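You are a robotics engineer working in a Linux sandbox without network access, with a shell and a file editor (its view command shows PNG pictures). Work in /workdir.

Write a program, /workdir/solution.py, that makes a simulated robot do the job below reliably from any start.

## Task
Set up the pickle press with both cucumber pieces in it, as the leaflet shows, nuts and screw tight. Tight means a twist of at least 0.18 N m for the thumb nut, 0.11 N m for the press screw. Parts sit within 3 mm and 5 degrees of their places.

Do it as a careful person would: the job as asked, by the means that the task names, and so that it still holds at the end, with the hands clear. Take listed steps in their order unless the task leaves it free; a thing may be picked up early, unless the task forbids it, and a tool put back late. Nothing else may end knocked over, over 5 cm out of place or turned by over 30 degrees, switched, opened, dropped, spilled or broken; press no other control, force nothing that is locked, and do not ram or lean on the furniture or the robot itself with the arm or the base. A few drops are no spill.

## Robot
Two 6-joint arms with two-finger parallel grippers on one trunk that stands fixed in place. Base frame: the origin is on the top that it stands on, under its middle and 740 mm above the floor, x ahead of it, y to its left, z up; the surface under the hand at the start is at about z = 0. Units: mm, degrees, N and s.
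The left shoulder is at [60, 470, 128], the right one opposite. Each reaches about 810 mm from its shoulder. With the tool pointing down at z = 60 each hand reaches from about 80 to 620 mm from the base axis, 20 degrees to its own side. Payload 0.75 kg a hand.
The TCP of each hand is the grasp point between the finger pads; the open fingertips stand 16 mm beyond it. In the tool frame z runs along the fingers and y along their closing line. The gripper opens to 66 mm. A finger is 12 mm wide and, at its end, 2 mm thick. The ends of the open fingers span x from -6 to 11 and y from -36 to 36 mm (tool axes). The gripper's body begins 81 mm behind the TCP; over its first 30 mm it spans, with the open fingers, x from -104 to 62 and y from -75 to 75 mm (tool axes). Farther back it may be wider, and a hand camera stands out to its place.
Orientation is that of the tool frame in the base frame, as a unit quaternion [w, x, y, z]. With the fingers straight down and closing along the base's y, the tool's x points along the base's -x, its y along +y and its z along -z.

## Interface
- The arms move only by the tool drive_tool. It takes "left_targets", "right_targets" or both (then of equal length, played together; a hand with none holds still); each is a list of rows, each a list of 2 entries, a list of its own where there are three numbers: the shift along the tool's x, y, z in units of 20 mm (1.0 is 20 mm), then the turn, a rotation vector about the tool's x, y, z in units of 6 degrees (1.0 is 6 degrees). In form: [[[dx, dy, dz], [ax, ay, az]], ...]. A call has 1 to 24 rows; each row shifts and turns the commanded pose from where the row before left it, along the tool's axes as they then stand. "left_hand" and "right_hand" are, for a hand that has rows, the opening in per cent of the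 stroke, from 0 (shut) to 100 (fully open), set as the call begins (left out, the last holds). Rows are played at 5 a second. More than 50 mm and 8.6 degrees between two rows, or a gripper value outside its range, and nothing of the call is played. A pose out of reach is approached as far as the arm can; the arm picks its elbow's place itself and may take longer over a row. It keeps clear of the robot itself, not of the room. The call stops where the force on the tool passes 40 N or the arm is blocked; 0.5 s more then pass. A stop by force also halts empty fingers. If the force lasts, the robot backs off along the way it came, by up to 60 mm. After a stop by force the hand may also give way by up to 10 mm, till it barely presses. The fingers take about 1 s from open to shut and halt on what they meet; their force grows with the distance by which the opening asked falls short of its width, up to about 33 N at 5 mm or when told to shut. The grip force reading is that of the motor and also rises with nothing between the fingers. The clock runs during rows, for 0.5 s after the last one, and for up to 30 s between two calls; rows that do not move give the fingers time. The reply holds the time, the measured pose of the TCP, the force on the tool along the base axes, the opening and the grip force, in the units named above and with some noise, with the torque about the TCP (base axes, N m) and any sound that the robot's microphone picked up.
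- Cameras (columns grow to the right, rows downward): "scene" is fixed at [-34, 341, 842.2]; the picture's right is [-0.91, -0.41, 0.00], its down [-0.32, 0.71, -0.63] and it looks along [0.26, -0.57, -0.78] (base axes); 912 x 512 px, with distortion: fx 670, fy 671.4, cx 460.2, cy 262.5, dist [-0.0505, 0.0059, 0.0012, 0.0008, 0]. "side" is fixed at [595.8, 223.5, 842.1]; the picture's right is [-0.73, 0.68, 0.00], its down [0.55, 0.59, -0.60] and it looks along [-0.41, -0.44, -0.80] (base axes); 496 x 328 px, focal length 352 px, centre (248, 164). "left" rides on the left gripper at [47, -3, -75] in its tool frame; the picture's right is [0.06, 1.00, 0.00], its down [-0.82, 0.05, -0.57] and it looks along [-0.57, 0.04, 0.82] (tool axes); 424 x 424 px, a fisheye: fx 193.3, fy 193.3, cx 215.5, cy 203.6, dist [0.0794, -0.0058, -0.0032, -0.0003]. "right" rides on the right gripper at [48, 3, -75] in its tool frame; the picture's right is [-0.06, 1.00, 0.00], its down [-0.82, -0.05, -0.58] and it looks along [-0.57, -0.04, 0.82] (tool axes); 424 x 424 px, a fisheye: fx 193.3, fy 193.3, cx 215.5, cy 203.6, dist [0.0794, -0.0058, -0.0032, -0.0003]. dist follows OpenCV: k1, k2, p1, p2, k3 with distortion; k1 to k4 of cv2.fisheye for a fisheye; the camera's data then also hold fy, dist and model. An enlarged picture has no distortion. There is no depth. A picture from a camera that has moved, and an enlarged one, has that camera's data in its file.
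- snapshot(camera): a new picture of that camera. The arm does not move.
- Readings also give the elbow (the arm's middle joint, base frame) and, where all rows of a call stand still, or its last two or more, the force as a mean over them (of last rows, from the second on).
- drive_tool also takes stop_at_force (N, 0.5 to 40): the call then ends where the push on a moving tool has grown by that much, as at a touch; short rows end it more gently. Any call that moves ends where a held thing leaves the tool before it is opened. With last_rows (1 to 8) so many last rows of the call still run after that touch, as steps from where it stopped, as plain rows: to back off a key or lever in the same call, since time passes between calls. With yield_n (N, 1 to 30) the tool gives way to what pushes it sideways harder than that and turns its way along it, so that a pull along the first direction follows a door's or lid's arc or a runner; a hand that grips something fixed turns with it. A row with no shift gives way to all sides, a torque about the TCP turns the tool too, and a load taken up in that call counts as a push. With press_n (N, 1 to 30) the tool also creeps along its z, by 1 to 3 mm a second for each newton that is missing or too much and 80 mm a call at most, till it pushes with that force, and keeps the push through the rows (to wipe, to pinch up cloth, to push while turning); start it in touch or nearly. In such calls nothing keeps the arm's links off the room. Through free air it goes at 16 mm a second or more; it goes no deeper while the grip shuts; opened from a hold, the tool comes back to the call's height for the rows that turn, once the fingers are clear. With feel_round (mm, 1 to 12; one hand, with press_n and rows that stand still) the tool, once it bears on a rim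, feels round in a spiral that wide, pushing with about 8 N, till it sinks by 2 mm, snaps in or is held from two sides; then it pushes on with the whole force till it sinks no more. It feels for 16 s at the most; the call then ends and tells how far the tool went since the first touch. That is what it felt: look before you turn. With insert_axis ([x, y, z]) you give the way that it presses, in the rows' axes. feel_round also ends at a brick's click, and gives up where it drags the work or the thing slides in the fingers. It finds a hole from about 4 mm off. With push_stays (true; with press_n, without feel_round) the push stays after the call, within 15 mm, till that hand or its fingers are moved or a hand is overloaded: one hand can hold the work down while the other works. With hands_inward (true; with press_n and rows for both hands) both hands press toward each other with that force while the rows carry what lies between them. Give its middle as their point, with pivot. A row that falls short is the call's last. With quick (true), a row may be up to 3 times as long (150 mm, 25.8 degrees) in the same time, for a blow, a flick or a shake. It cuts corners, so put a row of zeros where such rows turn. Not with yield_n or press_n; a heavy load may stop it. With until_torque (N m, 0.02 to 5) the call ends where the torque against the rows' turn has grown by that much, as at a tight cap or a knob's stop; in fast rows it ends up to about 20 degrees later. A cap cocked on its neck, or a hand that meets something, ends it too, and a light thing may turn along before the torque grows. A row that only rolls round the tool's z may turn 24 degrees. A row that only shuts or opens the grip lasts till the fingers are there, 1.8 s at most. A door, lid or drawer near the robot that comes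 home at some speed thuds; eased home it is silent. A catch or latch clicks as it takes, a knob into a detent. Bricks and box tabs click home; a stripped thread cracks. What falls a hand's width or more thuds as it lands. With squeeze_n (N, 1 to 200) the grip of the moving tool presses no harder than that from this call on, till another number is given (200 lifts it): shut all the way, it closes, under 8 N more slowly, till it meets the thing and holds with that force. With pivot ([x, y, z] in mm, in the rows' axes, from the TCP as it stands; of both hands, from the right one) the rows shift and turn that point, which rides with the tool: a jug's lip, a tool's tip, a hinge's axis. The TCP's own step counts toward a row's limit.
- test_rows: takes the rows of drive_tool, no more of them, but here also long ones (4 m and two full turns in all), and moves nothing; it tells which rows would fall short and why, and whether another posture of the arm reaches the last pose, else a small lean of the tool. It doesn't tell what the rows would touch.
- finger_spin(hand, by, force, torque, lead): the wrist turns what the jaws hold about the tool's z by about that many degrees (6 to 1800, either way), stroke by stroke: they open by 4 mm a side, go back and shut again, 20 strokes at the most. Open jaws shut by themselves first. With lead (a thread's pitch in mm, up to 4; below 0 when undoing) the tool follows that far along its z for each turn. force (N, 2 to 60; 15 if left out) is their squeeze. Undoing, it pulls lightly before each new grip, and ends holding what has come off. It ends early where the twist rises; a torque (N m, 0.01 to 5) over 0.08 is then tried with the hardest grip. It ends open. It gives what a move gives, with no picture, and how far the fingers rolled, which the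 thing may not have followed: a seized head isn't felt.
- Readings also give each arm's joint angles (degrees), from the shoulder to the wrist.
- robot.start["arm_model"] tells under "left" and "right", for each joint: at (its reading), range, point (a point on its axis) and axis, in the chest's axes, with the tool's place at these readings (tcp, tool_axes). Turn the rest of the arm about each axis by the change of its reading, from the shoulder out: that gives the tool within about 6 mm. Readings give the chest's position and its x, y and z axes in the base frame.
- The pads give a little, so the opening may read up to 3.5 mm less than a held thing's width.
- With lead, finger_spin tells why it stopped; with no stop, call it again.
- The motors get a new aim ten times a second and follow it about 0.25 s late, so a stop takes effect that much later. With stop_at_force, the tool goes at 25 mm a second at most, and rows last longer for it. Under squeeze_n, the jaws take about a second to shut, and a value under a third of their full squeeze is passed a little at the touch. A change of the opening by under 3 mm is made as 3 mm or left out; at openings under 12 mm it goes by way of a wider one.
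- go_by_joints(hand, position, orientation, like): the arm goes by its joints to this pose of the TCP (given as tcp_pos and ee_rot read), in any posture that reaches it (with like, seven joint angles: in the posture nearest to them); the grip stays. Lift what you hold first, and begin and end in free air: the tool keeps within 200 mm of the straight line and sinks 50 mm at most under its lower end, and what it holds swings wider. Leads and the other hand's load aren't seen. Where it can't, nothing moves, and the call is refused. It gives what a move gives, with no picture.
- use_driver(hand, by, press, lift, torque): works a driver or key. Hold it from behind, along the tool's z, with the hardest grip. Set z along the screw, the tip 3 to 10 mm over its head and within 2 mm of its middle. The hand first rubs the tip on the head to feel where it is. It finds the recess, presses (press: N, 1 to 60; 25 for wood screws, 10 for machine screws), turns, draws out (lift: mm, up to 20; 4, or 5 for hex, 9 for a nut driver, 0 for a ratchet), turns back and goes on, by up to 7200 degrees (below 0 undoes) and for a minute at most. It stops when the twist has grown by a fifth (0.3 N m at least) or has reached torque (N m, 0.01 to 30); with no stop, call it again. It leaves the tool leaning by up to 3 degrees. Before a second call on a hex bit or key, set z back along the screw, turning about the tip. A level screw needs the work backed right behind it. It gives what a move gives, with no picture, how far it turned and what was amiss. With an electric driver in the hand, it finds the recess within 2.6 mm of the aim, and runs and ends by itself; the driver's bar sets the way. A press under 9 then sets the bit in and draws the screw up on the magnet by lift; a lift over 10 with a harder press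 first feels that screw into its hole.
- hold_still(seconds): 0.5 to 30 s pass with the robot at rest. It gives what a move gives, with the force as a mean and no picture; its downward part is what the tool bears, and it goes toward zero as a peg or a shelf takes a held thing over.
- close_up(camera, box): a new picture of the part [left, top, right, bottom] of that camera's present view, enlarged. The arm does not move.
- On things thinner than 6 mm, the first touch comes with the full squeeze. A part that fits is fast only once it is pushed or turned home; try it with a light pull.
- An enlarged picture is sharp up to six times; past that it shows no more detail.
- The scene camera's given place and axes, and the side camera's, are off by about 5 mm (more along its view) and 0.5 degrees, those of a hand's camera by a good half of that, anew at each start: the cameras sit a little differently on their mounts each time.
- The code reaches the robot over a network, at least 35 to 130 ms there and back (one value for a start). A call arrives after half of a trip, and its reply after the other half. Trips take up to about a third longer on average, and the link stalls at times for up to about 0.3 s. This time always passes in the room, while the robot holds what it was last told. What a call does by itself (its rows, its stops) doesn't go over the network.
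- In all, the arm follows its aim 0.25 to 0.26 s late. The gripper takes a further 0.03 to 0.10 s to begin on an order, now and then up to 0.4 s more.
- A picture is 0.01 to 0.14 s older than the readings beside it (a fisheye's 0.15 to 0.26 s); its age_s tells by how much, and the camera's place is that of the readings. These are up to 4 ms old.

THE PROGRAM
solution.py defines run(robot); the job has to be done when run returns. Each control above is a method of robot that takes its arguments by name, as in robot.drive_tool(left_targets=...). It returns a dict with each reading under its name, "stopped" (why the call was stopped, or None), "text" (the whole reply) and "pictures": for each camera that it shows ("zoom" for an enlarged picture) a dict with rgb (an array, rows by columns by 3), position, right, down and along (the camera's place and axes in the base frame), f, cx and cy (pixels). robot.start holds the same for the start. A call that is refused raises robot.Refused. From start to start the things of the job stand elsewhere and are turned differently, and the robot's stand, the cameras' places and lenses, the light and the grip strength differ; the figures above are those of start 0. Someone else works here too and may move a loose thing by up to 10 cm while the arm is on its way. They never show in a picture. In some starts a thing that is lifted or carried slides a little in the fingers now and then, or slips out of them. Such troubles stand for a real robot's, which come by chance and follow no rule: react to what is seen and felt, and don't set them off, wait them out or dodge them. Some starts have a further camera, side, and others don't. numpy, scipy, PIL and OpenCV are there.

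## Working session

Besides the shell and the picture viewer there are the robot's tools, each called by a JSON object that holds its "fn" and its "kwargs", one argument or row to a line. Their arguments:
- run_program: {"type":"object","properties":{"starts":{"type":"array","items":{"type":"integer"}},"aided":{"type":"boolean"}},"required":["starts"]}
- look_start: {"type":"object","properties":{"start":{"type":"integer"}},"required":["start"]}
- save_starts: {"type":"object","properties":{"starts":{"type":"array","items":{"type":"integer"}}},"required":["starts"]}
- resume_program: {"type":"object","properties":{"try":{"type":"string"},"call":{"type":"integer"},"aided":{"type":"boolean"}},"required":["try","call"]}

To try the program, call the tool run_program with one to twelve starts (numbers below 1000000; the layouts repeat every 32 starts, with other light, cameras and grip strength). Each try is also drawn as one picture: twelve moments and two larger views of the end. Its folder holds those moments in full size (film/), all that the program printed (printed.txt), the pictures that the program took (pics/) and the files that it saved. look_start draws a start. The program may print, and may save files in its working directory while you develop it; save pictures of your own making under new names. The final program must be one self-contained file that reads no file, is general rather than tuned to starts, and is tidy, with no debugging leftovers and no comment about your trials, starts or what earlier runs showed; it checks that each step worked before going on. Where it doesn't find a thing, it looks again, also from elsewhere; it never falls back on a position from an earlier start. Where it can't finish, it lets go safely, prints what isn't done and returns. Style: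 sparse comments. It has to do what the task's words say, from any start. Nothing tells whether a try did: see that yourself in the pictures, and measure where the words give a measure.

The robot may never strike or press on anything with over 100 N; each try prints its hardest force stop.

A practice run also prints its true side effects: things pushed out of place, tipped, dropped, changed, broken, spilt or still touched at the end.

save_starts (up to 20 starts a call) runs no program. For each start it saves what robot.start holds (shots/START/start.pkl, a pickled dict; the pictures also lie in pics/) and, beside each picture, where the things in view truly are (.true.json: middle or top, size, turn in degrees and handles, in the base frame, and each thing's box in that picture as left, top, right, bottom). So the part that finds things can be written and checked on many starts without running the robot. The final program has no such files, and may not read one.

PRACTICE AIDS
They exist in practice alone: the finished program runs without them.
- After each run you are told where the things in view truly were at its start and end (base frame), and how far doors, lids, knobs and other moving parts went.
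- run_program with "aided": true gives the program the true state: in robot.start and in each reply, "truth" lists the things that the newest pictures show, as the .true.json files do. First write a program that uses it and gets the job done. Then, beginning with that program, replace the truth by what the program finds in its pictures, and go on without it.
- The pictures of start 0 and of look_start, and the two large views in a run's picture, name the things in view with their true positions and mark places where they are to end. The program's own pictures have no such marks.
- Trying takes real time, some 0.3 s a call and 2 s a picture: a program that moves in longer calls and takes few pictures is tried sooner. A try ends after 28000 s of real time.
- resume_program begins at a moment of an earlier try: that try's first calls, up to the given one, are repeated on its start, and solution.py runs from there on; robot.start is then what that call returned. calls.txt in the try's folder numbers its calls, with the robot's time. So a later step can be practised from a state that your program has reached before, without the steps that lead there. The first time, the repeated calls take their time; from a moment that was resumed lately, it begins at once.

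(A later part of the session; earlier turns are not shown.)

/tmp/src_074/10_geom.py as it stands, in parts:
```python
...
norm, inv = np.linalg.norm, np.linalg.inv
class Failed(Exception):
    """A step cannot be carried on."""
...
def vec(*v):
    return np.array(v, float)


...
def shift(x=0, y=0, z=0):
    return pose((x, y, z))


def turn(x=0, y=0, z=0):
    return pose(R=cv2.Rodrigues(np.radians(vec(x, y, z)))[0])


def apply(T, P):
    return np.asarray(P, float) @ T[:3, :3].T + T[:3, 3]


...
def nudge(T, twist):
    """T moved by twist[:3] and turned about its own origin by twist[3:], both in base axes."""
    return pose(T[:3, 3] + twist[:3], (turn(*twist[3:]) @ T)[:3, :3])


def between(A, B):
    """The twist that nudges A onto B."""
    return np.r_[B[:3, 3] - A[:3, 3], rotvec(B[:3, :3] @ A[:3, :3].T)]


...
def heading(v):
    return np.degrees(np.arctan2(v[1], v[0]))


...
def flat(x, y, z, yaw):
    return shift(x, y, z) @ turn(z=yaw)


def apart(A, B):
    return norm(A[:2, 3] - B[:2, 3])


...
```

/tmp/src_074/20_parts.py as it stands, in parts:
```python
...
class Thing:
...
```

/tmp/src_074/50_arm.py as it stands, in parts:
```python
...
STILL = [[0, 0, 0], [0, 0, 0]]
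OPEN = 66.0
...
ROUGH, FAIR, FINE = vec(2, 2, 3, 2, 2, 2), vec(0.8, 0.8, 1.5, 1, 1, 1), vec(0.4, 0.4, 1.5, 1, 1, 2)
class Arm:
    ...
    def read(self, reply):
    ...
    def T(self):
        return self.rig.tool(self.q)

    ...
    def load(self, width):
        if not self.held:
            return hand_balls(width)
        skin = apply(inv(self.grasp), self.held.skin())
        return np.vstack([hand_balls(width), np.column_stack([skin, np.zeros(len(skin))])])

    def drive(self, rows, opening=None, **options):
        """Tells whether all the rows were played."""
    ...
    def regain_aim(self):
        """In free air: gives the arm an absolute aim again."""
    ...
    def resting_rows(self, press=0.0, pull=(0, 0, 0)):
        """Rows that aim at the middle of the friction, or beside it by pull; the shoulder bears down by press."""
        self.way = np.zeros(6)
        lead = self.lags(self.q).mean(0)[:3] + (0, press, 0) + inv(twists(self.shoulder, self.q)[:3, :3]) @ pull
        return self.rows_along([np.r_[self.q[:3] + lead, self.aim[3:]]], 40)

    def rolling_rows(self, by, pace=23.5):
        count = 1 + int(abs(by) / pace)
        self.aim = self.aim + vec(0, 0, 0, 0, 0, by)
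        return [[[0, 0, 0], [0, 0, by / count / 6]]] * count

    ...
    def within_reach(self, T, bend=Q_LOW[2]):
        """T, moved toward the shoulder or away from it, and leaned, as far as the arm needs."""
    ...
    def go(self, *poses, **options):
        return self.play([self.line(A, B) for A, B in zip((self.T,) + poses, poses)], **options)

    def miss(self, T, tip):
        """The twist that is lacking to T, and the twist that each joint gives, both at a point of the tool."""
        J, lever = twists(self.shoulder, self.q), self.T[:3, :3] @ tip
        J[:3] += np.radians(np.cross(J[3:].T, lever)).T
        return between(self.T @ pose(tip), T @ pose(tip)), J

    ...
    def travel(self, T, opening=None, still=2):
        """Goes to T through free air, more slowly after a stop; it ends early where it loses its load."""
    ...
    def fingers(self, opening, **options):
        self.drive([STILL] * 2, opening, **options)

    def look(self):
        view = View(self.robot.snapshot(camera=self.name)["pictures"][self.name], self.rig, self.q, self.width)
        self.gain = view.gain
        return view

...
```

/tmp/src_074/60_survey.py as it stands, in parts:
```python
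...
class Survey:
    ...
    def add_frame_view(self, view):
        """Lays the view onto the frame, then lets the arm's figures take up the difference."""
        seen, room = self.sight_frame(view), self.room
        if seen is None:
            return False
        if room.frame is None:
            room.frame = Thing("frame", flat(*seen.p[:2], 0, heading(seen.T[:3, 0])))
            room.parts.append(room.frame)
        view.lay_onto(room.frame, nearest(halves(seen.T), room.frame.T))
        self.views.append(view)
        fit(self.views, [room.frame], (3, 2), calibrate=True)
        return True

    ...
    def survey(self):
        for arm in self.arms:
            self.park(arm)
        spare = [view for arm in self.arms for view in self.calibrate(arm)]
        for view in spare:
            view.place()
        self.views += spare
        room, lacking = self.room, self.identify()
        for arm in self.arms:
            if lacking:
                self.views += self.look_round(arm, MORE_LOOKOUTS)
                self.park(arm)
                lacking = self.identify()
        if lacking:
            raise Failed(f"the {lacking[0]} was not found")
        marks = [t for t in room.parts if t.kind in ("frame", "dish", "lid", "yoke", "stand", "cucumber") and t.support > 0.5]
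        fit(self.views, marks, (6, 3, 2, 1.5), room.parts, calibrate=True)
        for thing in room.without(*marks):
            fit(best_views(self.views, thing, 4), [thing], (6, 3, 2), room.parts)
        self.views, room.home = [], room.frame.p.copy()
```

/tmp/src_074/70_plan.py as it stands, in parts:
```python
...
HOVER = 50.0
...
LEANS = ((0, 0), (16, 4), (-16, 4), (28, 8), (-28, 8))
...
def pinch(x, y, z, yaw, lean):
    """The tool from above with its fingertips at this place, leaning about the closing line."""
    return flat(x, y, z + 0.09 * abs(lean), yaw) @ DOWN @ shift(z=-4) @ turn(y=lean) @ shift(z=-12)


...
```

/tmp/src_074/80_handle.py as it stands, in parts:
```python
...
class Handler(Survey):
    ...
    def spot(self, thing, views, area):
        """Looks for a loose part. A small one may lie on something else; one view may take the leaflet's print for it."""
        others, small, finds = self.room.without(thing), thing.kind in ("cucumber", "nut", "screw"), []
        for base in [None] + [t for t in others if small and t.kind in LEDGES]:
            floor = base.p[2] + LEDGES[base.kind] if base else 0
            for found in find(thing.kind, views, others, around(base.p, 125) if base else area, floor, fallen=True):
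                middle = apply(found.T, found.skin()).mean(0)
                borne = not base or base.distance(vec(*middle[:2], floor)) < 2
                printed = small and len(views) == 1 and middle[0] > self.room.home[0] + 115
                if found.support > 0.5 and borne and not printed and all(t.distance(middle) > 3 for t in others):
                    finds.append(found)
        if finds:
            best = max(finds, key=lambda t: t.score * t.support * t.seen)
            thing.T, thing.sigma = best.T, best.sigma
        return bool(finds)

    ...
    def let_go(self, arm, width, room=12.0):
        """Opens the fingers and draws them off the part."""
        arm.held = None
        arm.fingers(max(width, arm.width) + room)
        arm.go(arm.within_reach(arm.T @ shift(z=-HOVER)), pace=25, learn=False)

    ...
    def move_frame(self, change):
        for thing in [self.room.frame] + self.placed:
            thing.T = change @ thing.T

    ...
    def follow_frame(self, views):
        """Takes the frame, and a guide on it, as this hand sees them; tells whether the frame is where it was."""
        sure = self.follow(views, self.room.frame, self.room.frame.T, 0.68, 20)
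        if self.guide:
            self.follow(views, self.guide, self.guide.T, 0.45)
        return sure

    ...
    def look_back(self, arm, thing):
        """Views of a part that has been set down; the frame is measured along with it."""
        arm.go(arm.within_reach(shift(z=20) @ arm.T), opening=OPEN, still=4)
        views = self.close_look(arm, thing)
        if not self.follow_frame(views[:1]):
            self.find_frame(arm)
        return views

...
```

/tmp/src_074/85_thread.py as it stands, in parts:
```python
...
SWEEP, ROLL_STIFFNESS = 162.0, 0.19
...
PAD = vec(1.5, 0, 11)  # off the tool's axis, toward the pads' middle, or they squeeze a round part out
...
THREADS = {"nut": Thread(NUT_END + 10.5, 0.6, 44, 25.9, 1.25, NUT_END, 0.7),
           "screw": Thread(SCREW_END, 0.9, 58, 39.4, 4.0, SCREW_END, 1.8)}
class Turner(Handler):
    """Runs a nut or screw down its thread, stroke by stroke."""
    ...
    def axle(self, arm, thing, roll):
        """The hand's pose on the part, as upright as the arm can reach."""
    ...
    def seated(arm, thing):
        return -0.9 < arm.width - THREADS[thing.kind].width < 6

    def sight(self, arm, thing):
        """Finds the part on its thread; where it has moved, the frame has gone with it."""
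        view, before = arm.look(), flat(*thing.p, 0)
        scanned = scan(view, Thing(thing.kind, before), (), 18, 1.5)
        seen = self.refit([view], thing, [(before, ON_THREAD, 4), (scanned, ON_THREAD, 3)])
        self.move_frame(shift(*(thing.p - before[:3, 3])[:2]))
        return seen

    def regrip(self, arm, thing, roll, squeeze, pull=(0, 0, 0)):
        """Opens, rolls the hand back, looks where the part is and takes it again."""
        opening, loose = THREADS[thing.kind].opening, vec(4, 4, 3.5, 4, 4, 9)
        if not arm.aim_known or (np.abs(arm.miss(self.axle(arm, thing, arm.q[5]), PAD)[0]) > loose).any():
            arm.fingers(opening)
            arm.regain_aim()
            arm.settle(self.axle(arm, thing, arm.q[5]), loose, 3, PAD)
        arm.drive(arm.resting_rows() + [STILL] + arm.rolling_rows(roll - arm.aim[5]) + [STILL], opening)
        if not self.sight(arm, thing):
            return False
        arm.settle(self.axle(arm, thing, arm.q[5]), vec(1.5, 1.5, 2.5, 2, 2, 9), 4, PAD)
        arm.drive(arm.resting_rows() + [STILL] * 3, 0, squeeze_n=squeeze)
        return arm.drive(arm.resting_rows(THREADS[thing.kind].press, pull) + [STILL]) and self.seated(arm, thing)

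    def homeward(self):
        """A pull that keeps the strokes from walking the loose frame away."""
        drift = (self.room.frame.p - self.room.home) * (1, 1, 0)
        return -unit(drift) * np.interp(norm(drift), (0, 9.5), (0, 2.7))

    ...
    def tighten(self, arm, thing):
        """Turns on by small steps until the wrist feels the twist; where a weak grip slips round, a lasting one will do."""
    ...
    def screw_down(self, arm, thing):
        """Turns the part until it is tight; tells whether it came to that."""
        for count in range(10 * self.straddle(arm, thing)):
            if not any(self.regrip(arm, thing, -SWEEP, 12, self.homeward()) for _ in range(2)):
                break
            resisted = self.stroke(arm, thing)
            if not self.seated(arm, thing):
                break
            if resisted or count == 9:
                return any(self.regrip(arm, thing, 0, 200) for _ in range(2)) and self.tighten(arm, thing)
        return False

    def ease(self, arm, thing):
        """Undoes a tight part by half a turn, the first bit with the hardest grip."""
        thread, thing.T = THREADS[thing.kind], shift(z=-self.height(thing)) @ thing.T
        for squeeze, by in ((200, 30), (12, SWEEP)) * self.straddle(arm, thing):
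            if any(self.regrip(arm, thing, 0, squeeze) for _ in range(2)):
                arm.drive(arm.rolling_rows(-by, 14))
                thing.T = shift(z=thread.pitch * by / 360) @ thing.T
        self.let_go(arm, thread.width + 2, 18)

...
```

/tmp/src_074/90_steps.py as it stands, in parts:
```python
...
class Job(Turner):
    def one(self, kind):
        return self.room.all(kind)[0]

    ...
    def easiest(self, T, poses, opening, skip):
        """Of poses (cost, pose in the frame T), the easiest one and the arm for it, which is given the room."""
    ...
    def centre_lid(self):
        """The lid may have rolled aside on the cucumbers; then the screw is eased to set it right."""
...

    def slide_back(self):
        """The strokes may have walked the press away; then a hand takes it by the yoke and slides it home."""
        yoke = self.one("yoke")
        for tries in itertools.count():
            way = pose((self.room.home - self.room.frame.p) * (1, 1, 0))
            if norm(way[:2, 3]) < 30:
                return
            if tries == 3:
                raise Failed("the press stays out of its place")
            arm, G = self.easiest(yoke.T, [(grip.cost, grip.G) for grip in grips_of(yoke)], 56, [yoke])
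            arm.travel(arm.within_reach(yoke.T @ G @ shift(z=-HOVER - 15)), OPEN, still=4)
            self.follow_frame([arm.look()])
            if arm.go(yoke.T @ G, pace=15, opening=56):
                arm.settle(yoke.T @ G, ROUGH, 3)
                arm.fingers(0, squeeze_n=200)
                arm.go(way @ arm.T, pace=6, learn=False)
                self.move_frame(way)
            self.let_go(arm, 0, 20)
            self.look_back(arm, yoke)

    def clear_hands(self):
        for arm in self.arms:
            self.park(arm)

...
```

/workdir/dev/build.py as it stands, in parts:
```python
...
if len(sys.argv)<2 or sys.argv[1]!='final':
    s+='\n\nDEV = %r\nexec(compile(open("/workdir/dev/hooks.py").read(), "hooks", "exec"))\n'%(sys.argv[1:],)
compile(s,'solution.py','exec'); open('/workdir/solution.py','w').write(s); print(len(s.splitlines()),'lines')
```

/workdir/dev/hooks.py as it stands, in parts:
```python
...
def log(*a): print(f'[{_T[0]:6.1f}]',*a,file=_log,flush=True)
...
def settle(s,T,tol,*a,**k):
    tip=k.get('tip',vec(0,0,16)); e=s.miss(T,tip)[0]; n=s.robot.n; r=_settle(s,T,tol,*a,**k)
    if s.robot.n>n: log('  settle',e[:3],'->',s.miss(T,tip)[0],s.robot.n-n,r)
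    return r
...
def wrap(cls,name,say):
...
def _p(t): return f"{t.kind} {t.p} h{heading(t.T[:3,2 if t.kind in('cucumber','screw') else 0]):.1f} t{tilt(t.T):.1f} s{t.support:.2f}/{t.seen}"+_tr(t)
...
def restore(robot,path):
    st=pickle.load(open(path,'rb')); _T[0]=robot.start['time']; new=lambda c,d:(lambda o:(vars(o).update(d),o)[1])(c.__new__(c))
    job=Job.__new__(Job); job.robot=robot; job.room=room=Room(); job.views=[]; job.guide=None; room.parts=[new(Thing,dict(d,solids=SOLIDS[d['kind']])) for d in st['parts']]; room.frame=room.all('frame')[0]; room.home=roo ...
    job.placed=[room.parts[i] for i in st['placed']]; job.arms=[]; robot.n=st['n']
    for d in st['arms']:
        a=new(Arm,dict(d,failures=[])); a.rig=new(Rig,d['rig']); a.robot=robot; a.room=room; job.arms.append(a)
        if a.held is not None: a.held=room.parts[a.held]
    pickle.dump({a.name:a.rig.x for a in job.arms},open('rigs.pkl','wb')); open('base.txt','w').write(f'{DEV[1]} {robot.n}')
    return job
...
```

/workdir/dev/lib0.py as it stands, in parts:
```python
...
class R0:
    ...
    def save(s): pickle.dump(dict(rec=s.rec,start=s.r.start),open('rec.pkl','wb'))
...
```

```bash
cd /workdir; cat > /tmp/jumps2.py <<'E'
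import glob,re,numpy as np
num=r'[-+]?\d+\.?\d*'
rows=[]
for f in sorted(glob.glob('/workdir/runs/0[5-7]*/log.txt')):
    last=None; stroke=None
    for l in open(f):
        if 'refit' in l and (' nut [' in l or ' screw [' in l):
            p=np.array([float(x) for x in re.findall(num,l.split('[')[2].split(']')[0])]); ok='True' in l.split('[')[1]
            if stroke is not None and last is not None:
                rows.append((f.split('/')[3],l[1:7],'nut' if ' nut [' in l else 'screw',last,p,stroke,ok,w))
            last=p; stroke=None
        elif 'stroke' in l and '>' not in l:
            stroke=np.array([float(x) for x in re.findall(num,l.split('[')[2].split(']')[0])]); w=l.split(' w ')[1].split()[0]
        elif 'check #' in l or 'PLAN' in l: last=None; stroke=None
print(len(rows))
d=np.array([np.linalg.norm((r[4]-r[3])[:2]) for r in rows]); h=np.array([np.linalg.norm((r[5]-r[3])[:2]) for r in rows])
print('nut moved',np.percentile(d,[50,90,99,99.9]),'hand off',np.percentile(h,[50,90,99,99.9]))
for r,a,b in zip(rows,d,h):
    if a>6.5 or b>8 or not r[6]: print(r[0],r[1],r[2],r[3].round(),'moved',(r[4]-r[3])[:2].round(1),'hand',(r[5]-r[3]).round(1),r[6],r[7])
E
python3 /tmp/jumps2.py
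```

```text
2266
nut moved [ 0.98513925  3.01175901  8.29405029 14.52040902] hand off [ 1.57990501  4.27823118  9.67721992 14.10732358]
051_start136  556.1 nut [345.  15. 114.] moved [9.9 8.8] hand [-3.9 -6.1 29.9] True 0.0
051_start138  559.7 nut [351.  14. 114.] moved [9.4 5.4] hand [ 5.1  8.3 19. ] True 26.3
051_start141  540.6 nut [350.  13. 117.] moved [-3.8  4.6] hand [-5.   6.5 13. ] True 26.3
051_start146  687.9 nut [400.  21. 108.] moved [3.7 0.3] hand [ 7.1  5.3 28.5] True 25.2
053_start100020  593.9 nut [398.  17. 114.] moved [3.6 7.5] hand [-7.5  6.1 10.6] True 24.6
053_start100020  625.2 nut [401.  26. 112.] moved [0. 0.] hand [-6.1  4.5 12.5] False 26.2
053_start100020  961.3 screw [423. -50. 153.] moved [-5.6 -4.7] hand [-6.8 -7.7 -1.9] True 39.9
053_start200021  556.6 nut [347.  19. 115.] moved [4.4 5.8] hand [ 0.9  9.  16.9] True 26.3
059_start148  685.8 nut [405.  20. 108.] moved [0. 0.] hand [ 5.1  5.8 23.7] False 0.0
059_start158  943.1 screw [ 377. -123.  134.] moved [-0.  1.] hand [10.4 -3.7 11.6] True 37.7
060_start164  514.6 nut [398.  19. 117.] moved [4.6 9.2] hand [-0.1 11.5 12.6] True 26.2
060_start164  705.7 screw [402. -48. 155.] moved [-3.2 -5.3] hand [-4.3 -9.3 -4.8] True 40.2
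060_start170  481.1 nut [349.  16. 114.] moved [ 8.8 10.6] hand [ 3.8 13.7 13.3] True 26.4
060_start170  547.6 nut [357.  36. 109.] moved [3.5 7.6] hand [-1.2 10.8 16.3] True 26.4
061_start113  354.8 nut [ 348. -213.  115.] moved [-5.9  8.9] hand [10.4 -2.2 18.6] True 0.7
061_start113  368.4 nut [ 342. -204.  114.] moved [3.4 1.4] hand [ 6.6  7.2 18.5] True 25.2
061_start131  625.0 nut [340.  23. 115.] moved [12.3  4.7] hand [-3.  -2.4 25.9] True 0.0
061_start131  641.2 nut [352.  27. 114.] moved [-0.4  6.8] hand [-2.9  9.6 14. ] True 26.3
061_start131  657.7 nut [352.  34. 113.] moved [-5.3  3.8] hand [-5.8  4.5 19.2] True 26.3
061_start131  672.4 nut [347.  38. 112.] moved [-3.6  5.5] hand [-5.6  6.9 17.9] True 26.3
061_start148  659.8 nut [394.  23. 115.] moved [-0.9 10.3] hand [-3.8 12.  18. ] True 26.2
061_start148  672.1 nut [393.  33. 114.] moved [-3.7  1.1] hand [-3.5 10.3 10.3] True 25.0
061_start152  352.4 nut [397. -34. 114.] moved [-14.4   3.4] hand [-15.   -1.9  12.9] True 26.2
061_start152  367.7 nut [383. -31. 113.] moved [-9.9  0. ] hand [-9.9 -4.2 14.7] True 26.3
061_start152  382.4 nut [373. -31. 111.] moved [-8.8 -1.8] hand [-7.9 -2.5 18.9] True 26.5
061_start152  399.8 nut [364. -33. 110.] moved [-8.   2.9] hand [-7.8 -1.4 18.3] True 26.3
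061_start161  393.7 nut [288.  20. 113.] moved [-2.3  7.2] hand [-2.6  7.9 17.3] True 26.4
061_start167  393.7 nut [ 349. -159.  113.] moved [ 8.7 -0.9] hand [ 7.6 -2.9 19.9] True 26.2
064_start163  538.0 nut [342.  16. 115.] moved [5.3 5. ] hand [ 1.6  8.  16.8] True 26.2
064_start164  556.9 nut [398.  18. 118.] moved [0. 0.] hand [-9.3  2.4  9.3] False 24.5
064_start164  608.5 nut [388.  -8. 115.] moved [-3.3  3.1] hand [13.8 -1.2 28.2] True 0.3
064_start164  711.8 nut [378.   7. 108.] moved [0. 0.] hand [ 4.8 -0.8 22. ] False 17.1
064_start173  544.9 nut [357.   8. 114.] moved [ 7.  -0.2] hand [ 7.8 -1.2 28.5] True 26.3
064_start173  594.1 nut [368.   9. 111.] moved [8.6 0.5] hand [ 2.4 -2.4 33.8] True 0.0
065_start131  646.2 nut [346.  12. 114.] moved [20.1 -6. ] hand [ 1.6 -2.  28.4] True 13.7
065_start148  570.4 nut [396.  20. 114.] moved [-0.4  6. ] hand [-3.3  8.  10.8] True 26.2
065_start148  590.6 nut [395.  26. 113.] moved [2.9 8.1] hand [-0.7 10.4 12. ] True 26.2
065_start150  535.0 nut [400.  13. 114.] moved [-26.2  12.2] hand [-1.3 14.3 10.5] True 7.3
066_start187  369.6 nut [346. -22. 113.] moved [-6.8 -0.7] hand [-6.8 -3.6 15.8] True 26.5
066_start196  673.3 nut [392.  31. 112.] moved [2.7 6.3] hand [-1.3  9.2 17.3] True 26.4
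066_start196  811.2 screw [400. -47. 155.] moved [-2.7 -4.9] hand [-4.4 -9.3 -5.5] True 40.6
067_start146  594.2 nut [398.  17. 114.] moved [5.9 9.4] hand [ 1.5 12.1 11. ] True 26.3
067_start164  516.4 nut [ 399. -159.  108.] moved [ 0.7 -4.2] hand [-8.1  6.4 22.6] True 25.2
067_start164  637.7 nut [406.  15. 118.] moved [3.4 6.2] hand [-0.8  9.2 13.1] True 26.2
067_start164  652.4 nut [410.  22. 117.] moved [-0.1  5.5] hand [-3.7  7.6 13.3] True 26.2
067_start170  788.7 screw [350. -68. 153.] moved [-2.6 -2.5] hand [-4.2 -7.3  0.7] True 40.8
067_start170  837.3 screw [346. -73. 143.] moved [-3.  -5.3] hand [-4.8 -8.7 -1.8] True 40.8
067_start196  476.9 nut [ 402. -157.  109.] moved [1.1 8.2] hand [ 4.5 -7.6 23.2] True 10.5
067_start212  667.9 nut [397.  23. 112.] moved [4.2 7.8] hand [ 0.9  8.4 18.8] True 26.4
067_start212  893.9 screw [401. -53. 154.] moved [-3.9 -6.9] hand [-5.  -9.8 -0.8] True 40.0
067_start212  941.3 screw [397. -61. 140.] moved [-5.4 -9.9] hand [-1.8 -3.6  3.8] True 40.0
067_start214  618.5 nut [400.  11. 115.] moved [6.7 5.6] hand [ 1.6  8.9 13.3] True 26.4
067_start214  648.4 nut [405.  18. 113.] moved [8.  9.9] hand [ 0.6 13.2 14.4] True 26.4
071_start70  458.8 nut [339. -31. 113.] moved [-7.1  0.4] hand [-6.8 -2.7 18.3] True 26.4
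```

```bash
cd /workdir; cat > /tmp/pick.py <<'E'
from PIL import Image, ImageDraw
import json,sys
run=sys.argv[1]; fs=sys.argv[2:]
S=424; cols=min(4,len(fs)); im=Image.new('RGB',(cols*S,(len(fs)+3)//4*S)); d=ImageDraw.Draw(im)
for i,f in enumerate(fs):
    a=Image.open(f'/workdir/runs/{run}/pics/{f}.png').convert('RGB'); a.thumbnail((S,S)); im.paste(a,(i%4*S,i//4*S)); d.text((i%4*S+3,i//4*S+3),f,fill=(255,255,0))
    j=json.load(open(f'/workdir/runs/{run}/pics/{f}.json')); print(f,j.get('position'),j.get('along'))
im.save('/tmp/a.png')
E
python3 /tmp/pick.py 074_start280 218_zoom 575_zoom 577_right 586_right 592_right 594_right 601_right 604_right
```

```text
218_zoom [349.5, -126.9, 223.0] [0.5426, 0.0717, -0.8369]
575_zoom [333.7, -125.8, 304.9] [0.374, 0.4442, -0.8141]
577_right [337.0, -151.7, 249.5] [-0.0609, 0.594, -0.8021]
586_right [390.9, -154.1, 239.0] [-0.0891, 0.5805, -0.8094]
592_right [356.3, -161.7, 352.2] [0.4705, 0.4743, -0.7441]
594_right [342.3, -124.6, 250.8] [0.3239, 0.4742, -0.8187]
601_right [373.7, -143.1, 248.7] [0.3306, 0.4897, -0.8068]
604_right [355.2, -160.0, 352.0] [0.4635, 0.4725, -0.7495]
```

View /tmp/a.png

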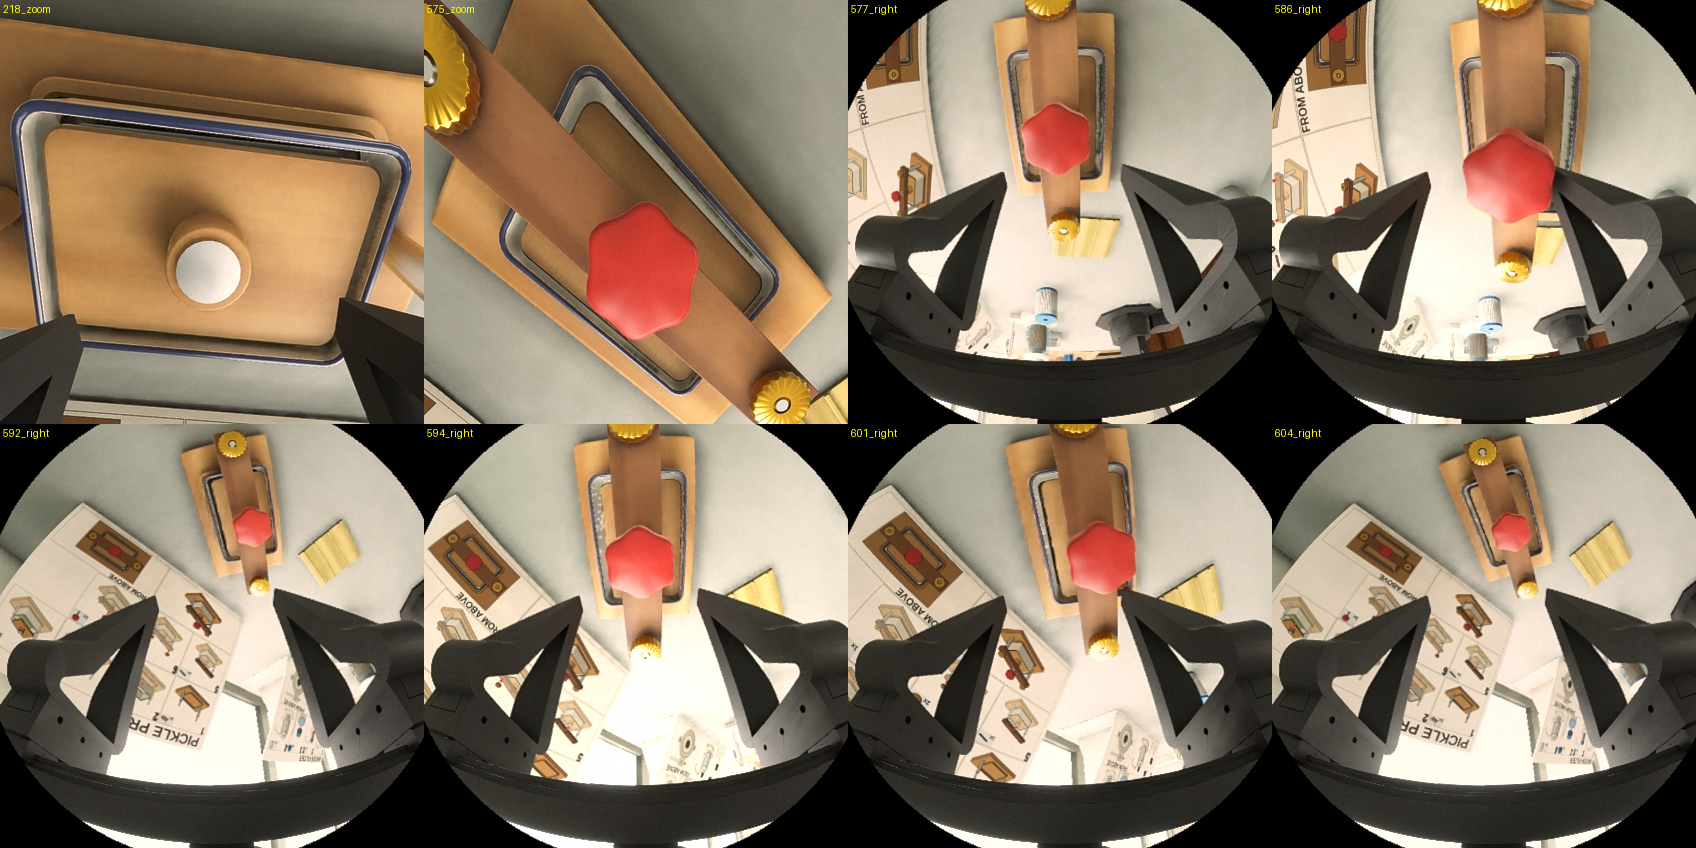

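```bash
cd /workdir; grep -n "home" src/*.py dev/hooks.py | grep -v '"""' | grep -v "^src/85.*#"; python3 - <<'E'
def sub(p,a,b):
    p='/workdir/'+p; s=open(p).read(); assert s.count(a)==1,(p,a,s.count(a)); open(p,'w').write(s.replace(a,b))
s=open('/workdir/src/85_thread.py').read()
i=s.index('    def regrip('); j=s.index('    def homeward(')
new='''    def recentre(self, arm, thing):
        """Puts the hand back on the part's axis, or the rolling fingers would sweep the press aside."""
        off, loose = arm.miss(self.axle(arm, thing, arm.q[5]), PAD)[0], vec(4, 4, 3.5, 4, 4, 9)
        if not arm.aim_known or (np.abs(off) > loose).any():
            arm.fingers(THREADS[thing.kind].opening)
            arm.regain_aim()
            if norm(off[:2]) > 4 and not self.sight(arm, thing):
                return False
            arm.settle(self.axle(arm, thing, arm.q[5]), loose, 3, PAD)
        return True

    def regrip(self, arm, thing, roll, squeeze, pull=(0, 0, 0)):
        """Opens, rolls the hand back, looks where the part is and takes it again; tells whether it has it."""
        thread = THREADS[thing.kind]
        for _ in range(2):
            if not self.recentre(arm, thing):
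                break
            arm.drive(arm.resting_rows() + [STILL] + arm.rolling_rows(roll - arm.aim[5]) + [STILL], thread.opening)
            if self.sight(arm, thing):
                arm.settle(self.axle(arm, thing, arm.q[5]), vec(1.5, 1.5, 2.5, 2, 2, 9), 4, PAD)
                arm.drive(arm.resting_rows() + [STILL] * 3, 0, squeeze_n=squeeze)
                if arm.drive(arm.resting_rows(thread.press, pull) + [STILL]) and self.seated(arm, thing):
                    return True
        return False

'''
open('/workdir/src/85_thread.py','w').write(s[:i]+new+s[j:])
sub('src/85_thread.py','if not any(self.regrip(arm, thing, -SWEEP, 12, self.homeward()) for _ in range(2)):','if not self.regrip(arm, thing, -SWEEP, 12, self.homeward()):')
sub('src/85_thread.py','return any(self.regrip(arm, thing, 0, 200) for _ in range(2)) and self.tighten(arm, thing)','return self.regrip(arm, thing, 0, 200) and self.tighten(arm, thing)')
sub('src/85_thread.py','if any(self.regrip(arm, thing, 0, squeeze) for _ in range(2)):','if self.regrip(arm, thing, 0, squeeze):')
sub('src/85_thread.py','(self.room.frame.p - self.room.home) * (1, 1, 0)','(self.room.frame.p - self.room.home[:3, 3]) * (1, 1, 0)')
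sub('src/80_handle.py','self.room.home[0] + 115','self.room.home[0, 3] + 115')
sub('src/60_survey.py','[], room.frame.p.copy()','[], levelled(room.frame.T)')
sub('src/10_geom.py','''def apart(A, B):''','''def levelled(T):
    return flat(*T[:2, 3], 0, heading(T[:3, 0]))


def apart(A, B):''')
sub('src/60_survey.py','Thing("frame", flat(*seen.p[:2], 0, heading(seen.T[:3, 0])))','Thing("frame", levelled(seen.T))')
sub('dev/hooks.py','room.home=room.frame.p.copy()','room.home=levelled(room.frame.T)')
s=open('/workdir/src/90_steps.py').read()
i=s.index('    def slide_back('); j=s.index('    def clear_hands(')
new='''    def haul(self):
        """A hand takes the yoke, well clear of the knob that overhangs it, and slides the press home."""
        frame, yoke = self.room.frame, self.one("yoke")
        poses = [(3 * cost, pinch(x, 0, 3, flip, lean)) for x in (-48, 48) for flip in (0, 180) for lean, cost in LEANS]
        arm, G = self.easiest(yoke.T, poses, 56, [yoke])
        arm.travel(arm.within_reach(yoke.T @ G @ shift(z=-HOVER - 15)), OPEN, still=4)
        self.follow_frame([arm.look()])
        if arm.go(yoke.T @ G, pace=15, opening=56):
            arm.settle(yoke.T @ G, ROUGH, 3)
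            arm.fingers(0, squeeze_n=200)
            before, taken = levelled(frame.T), arm.T
            arm.go(self.room.home @ inv(before) @ taken, pace=3, learn=False)
            arm.drive(arm.resting_rows() + [STILL] * 2)
            self.move_frame(levelled(arm.T @ inv(taken) @ before) @ inv(before))
        self.let_go(arm, 0, 20)
        self.look_back(arm, yoke)

    def slide_back(self):
        """The strokes may have walked the loose press away; sliding it back may in turn shift the lid."""
        for tries in itertools.count():
            off = between(self.room.home, self.room.frame.T)
            if norm(off[:2]) < 36 and abs(off[5]) < 20:
                return
            if tries == 4:
                raise Failed("the press stays out of its place")
            self.haul()
            self.centre_lid()

'''
open('/workdir/src/90_steps.py','w').write(s[:i]+new+s[j:])
E
cat >> dev/hooks.py <<'E'
_rc=Turner.recentre
def recentre(s,arm,t):
    off=arm.miss(s.axle(arm,t,arm.q[5]),PAD)[0]; p=t.p.copy(); r=_rc(s,arm,t)
    if norm(off[:2])>4: log(f'  RECENTRE #{s.robot.n} {r} {t.kind} q5 {arm.q[5]:.0f} off {off[:3]} moved {t.p-p}')
    return r
Turner.recentre=recentre
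wrap(Job,'haul',lambda r,s:f'  HAUL #{s.robot.n} {between(s.room.home,s.room.frame.T)} {_p(s.room.frame)}')
if 'hauls' in DEV:
    DEV.remove('hauls'); _sb=Job.slide_back
    def slide_back(s):
        home=s.room.home; rng=np.random.default_rng(int(abs(home[0,3]*1000)))
        a=rng.uniform(100,260); s.room.home=nudge(levelled(s.room.frame.T),np.r_[apply(turn(z=a),(rng.uniform(40,55),0,0)),0,0,rng.choice([-1,1])*rng.uniform(10,30)])
        log('INJECT',between(s.room.frame.T,s.room.home)); _sb(s); s.room.home=home; log('BACK',between(s.room.frame.T,s.room.home))
        if norm(between(s.room.frame.T,home)[:2])<36: s.haul(); s.centre_lid()
        _sb(s)
    Job.slide_back=slide_back
E
python3 dev/build.py hauls
```

```text
src/50_arm.py:9:        self.parts, self.hands, self.frame, self.home = [], [], None, None
src/60_survey.py:119:        self.views, room.home = [], room.frame.p.copy()
src/80_handle.py:54:                printed = small and len(views) == 1 and middle[0] > self.room.home[0] + 115
src/85_thread.py:12:Thread = namedtuple("Thread", "level rise opening width pitch home press")
src/85_thread.py:22:        return thing.p[2] - self.room.frame.p[2] - THREADS[thing.kind].home
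src/85_thread.py:60:    def homeward(self):
src/85_thread.py:62:        drift = (self.room.frame.p - self.room.home) * (1, 1, 0)
src/85_thread.py:94:            if not any(self.regrip(arm, thing, -SWEEP, 12, self.homeward()) for _ in range(2)):
src/90_steps.py:199:            way = pose((self.room.home - self.room.frame.p) * (1, 1, 0))
src/90_steps.py:238:             ("slide the press home", job.slide_back), ("take the hands away", job.clear_hands)]
dev/hooks.py:76:    job=Job.__new__(Job); job.robot=robot; job.room=room=Room(); job.views=[]; job.guide=None; room.parts=[new(Thing,dict(d,solids=SOLIDS[d['kind']])) for d in st['parts']]; room.frame=room.all('frame')[0]; room.home=room.frame.p.copy()
2125 lines
```

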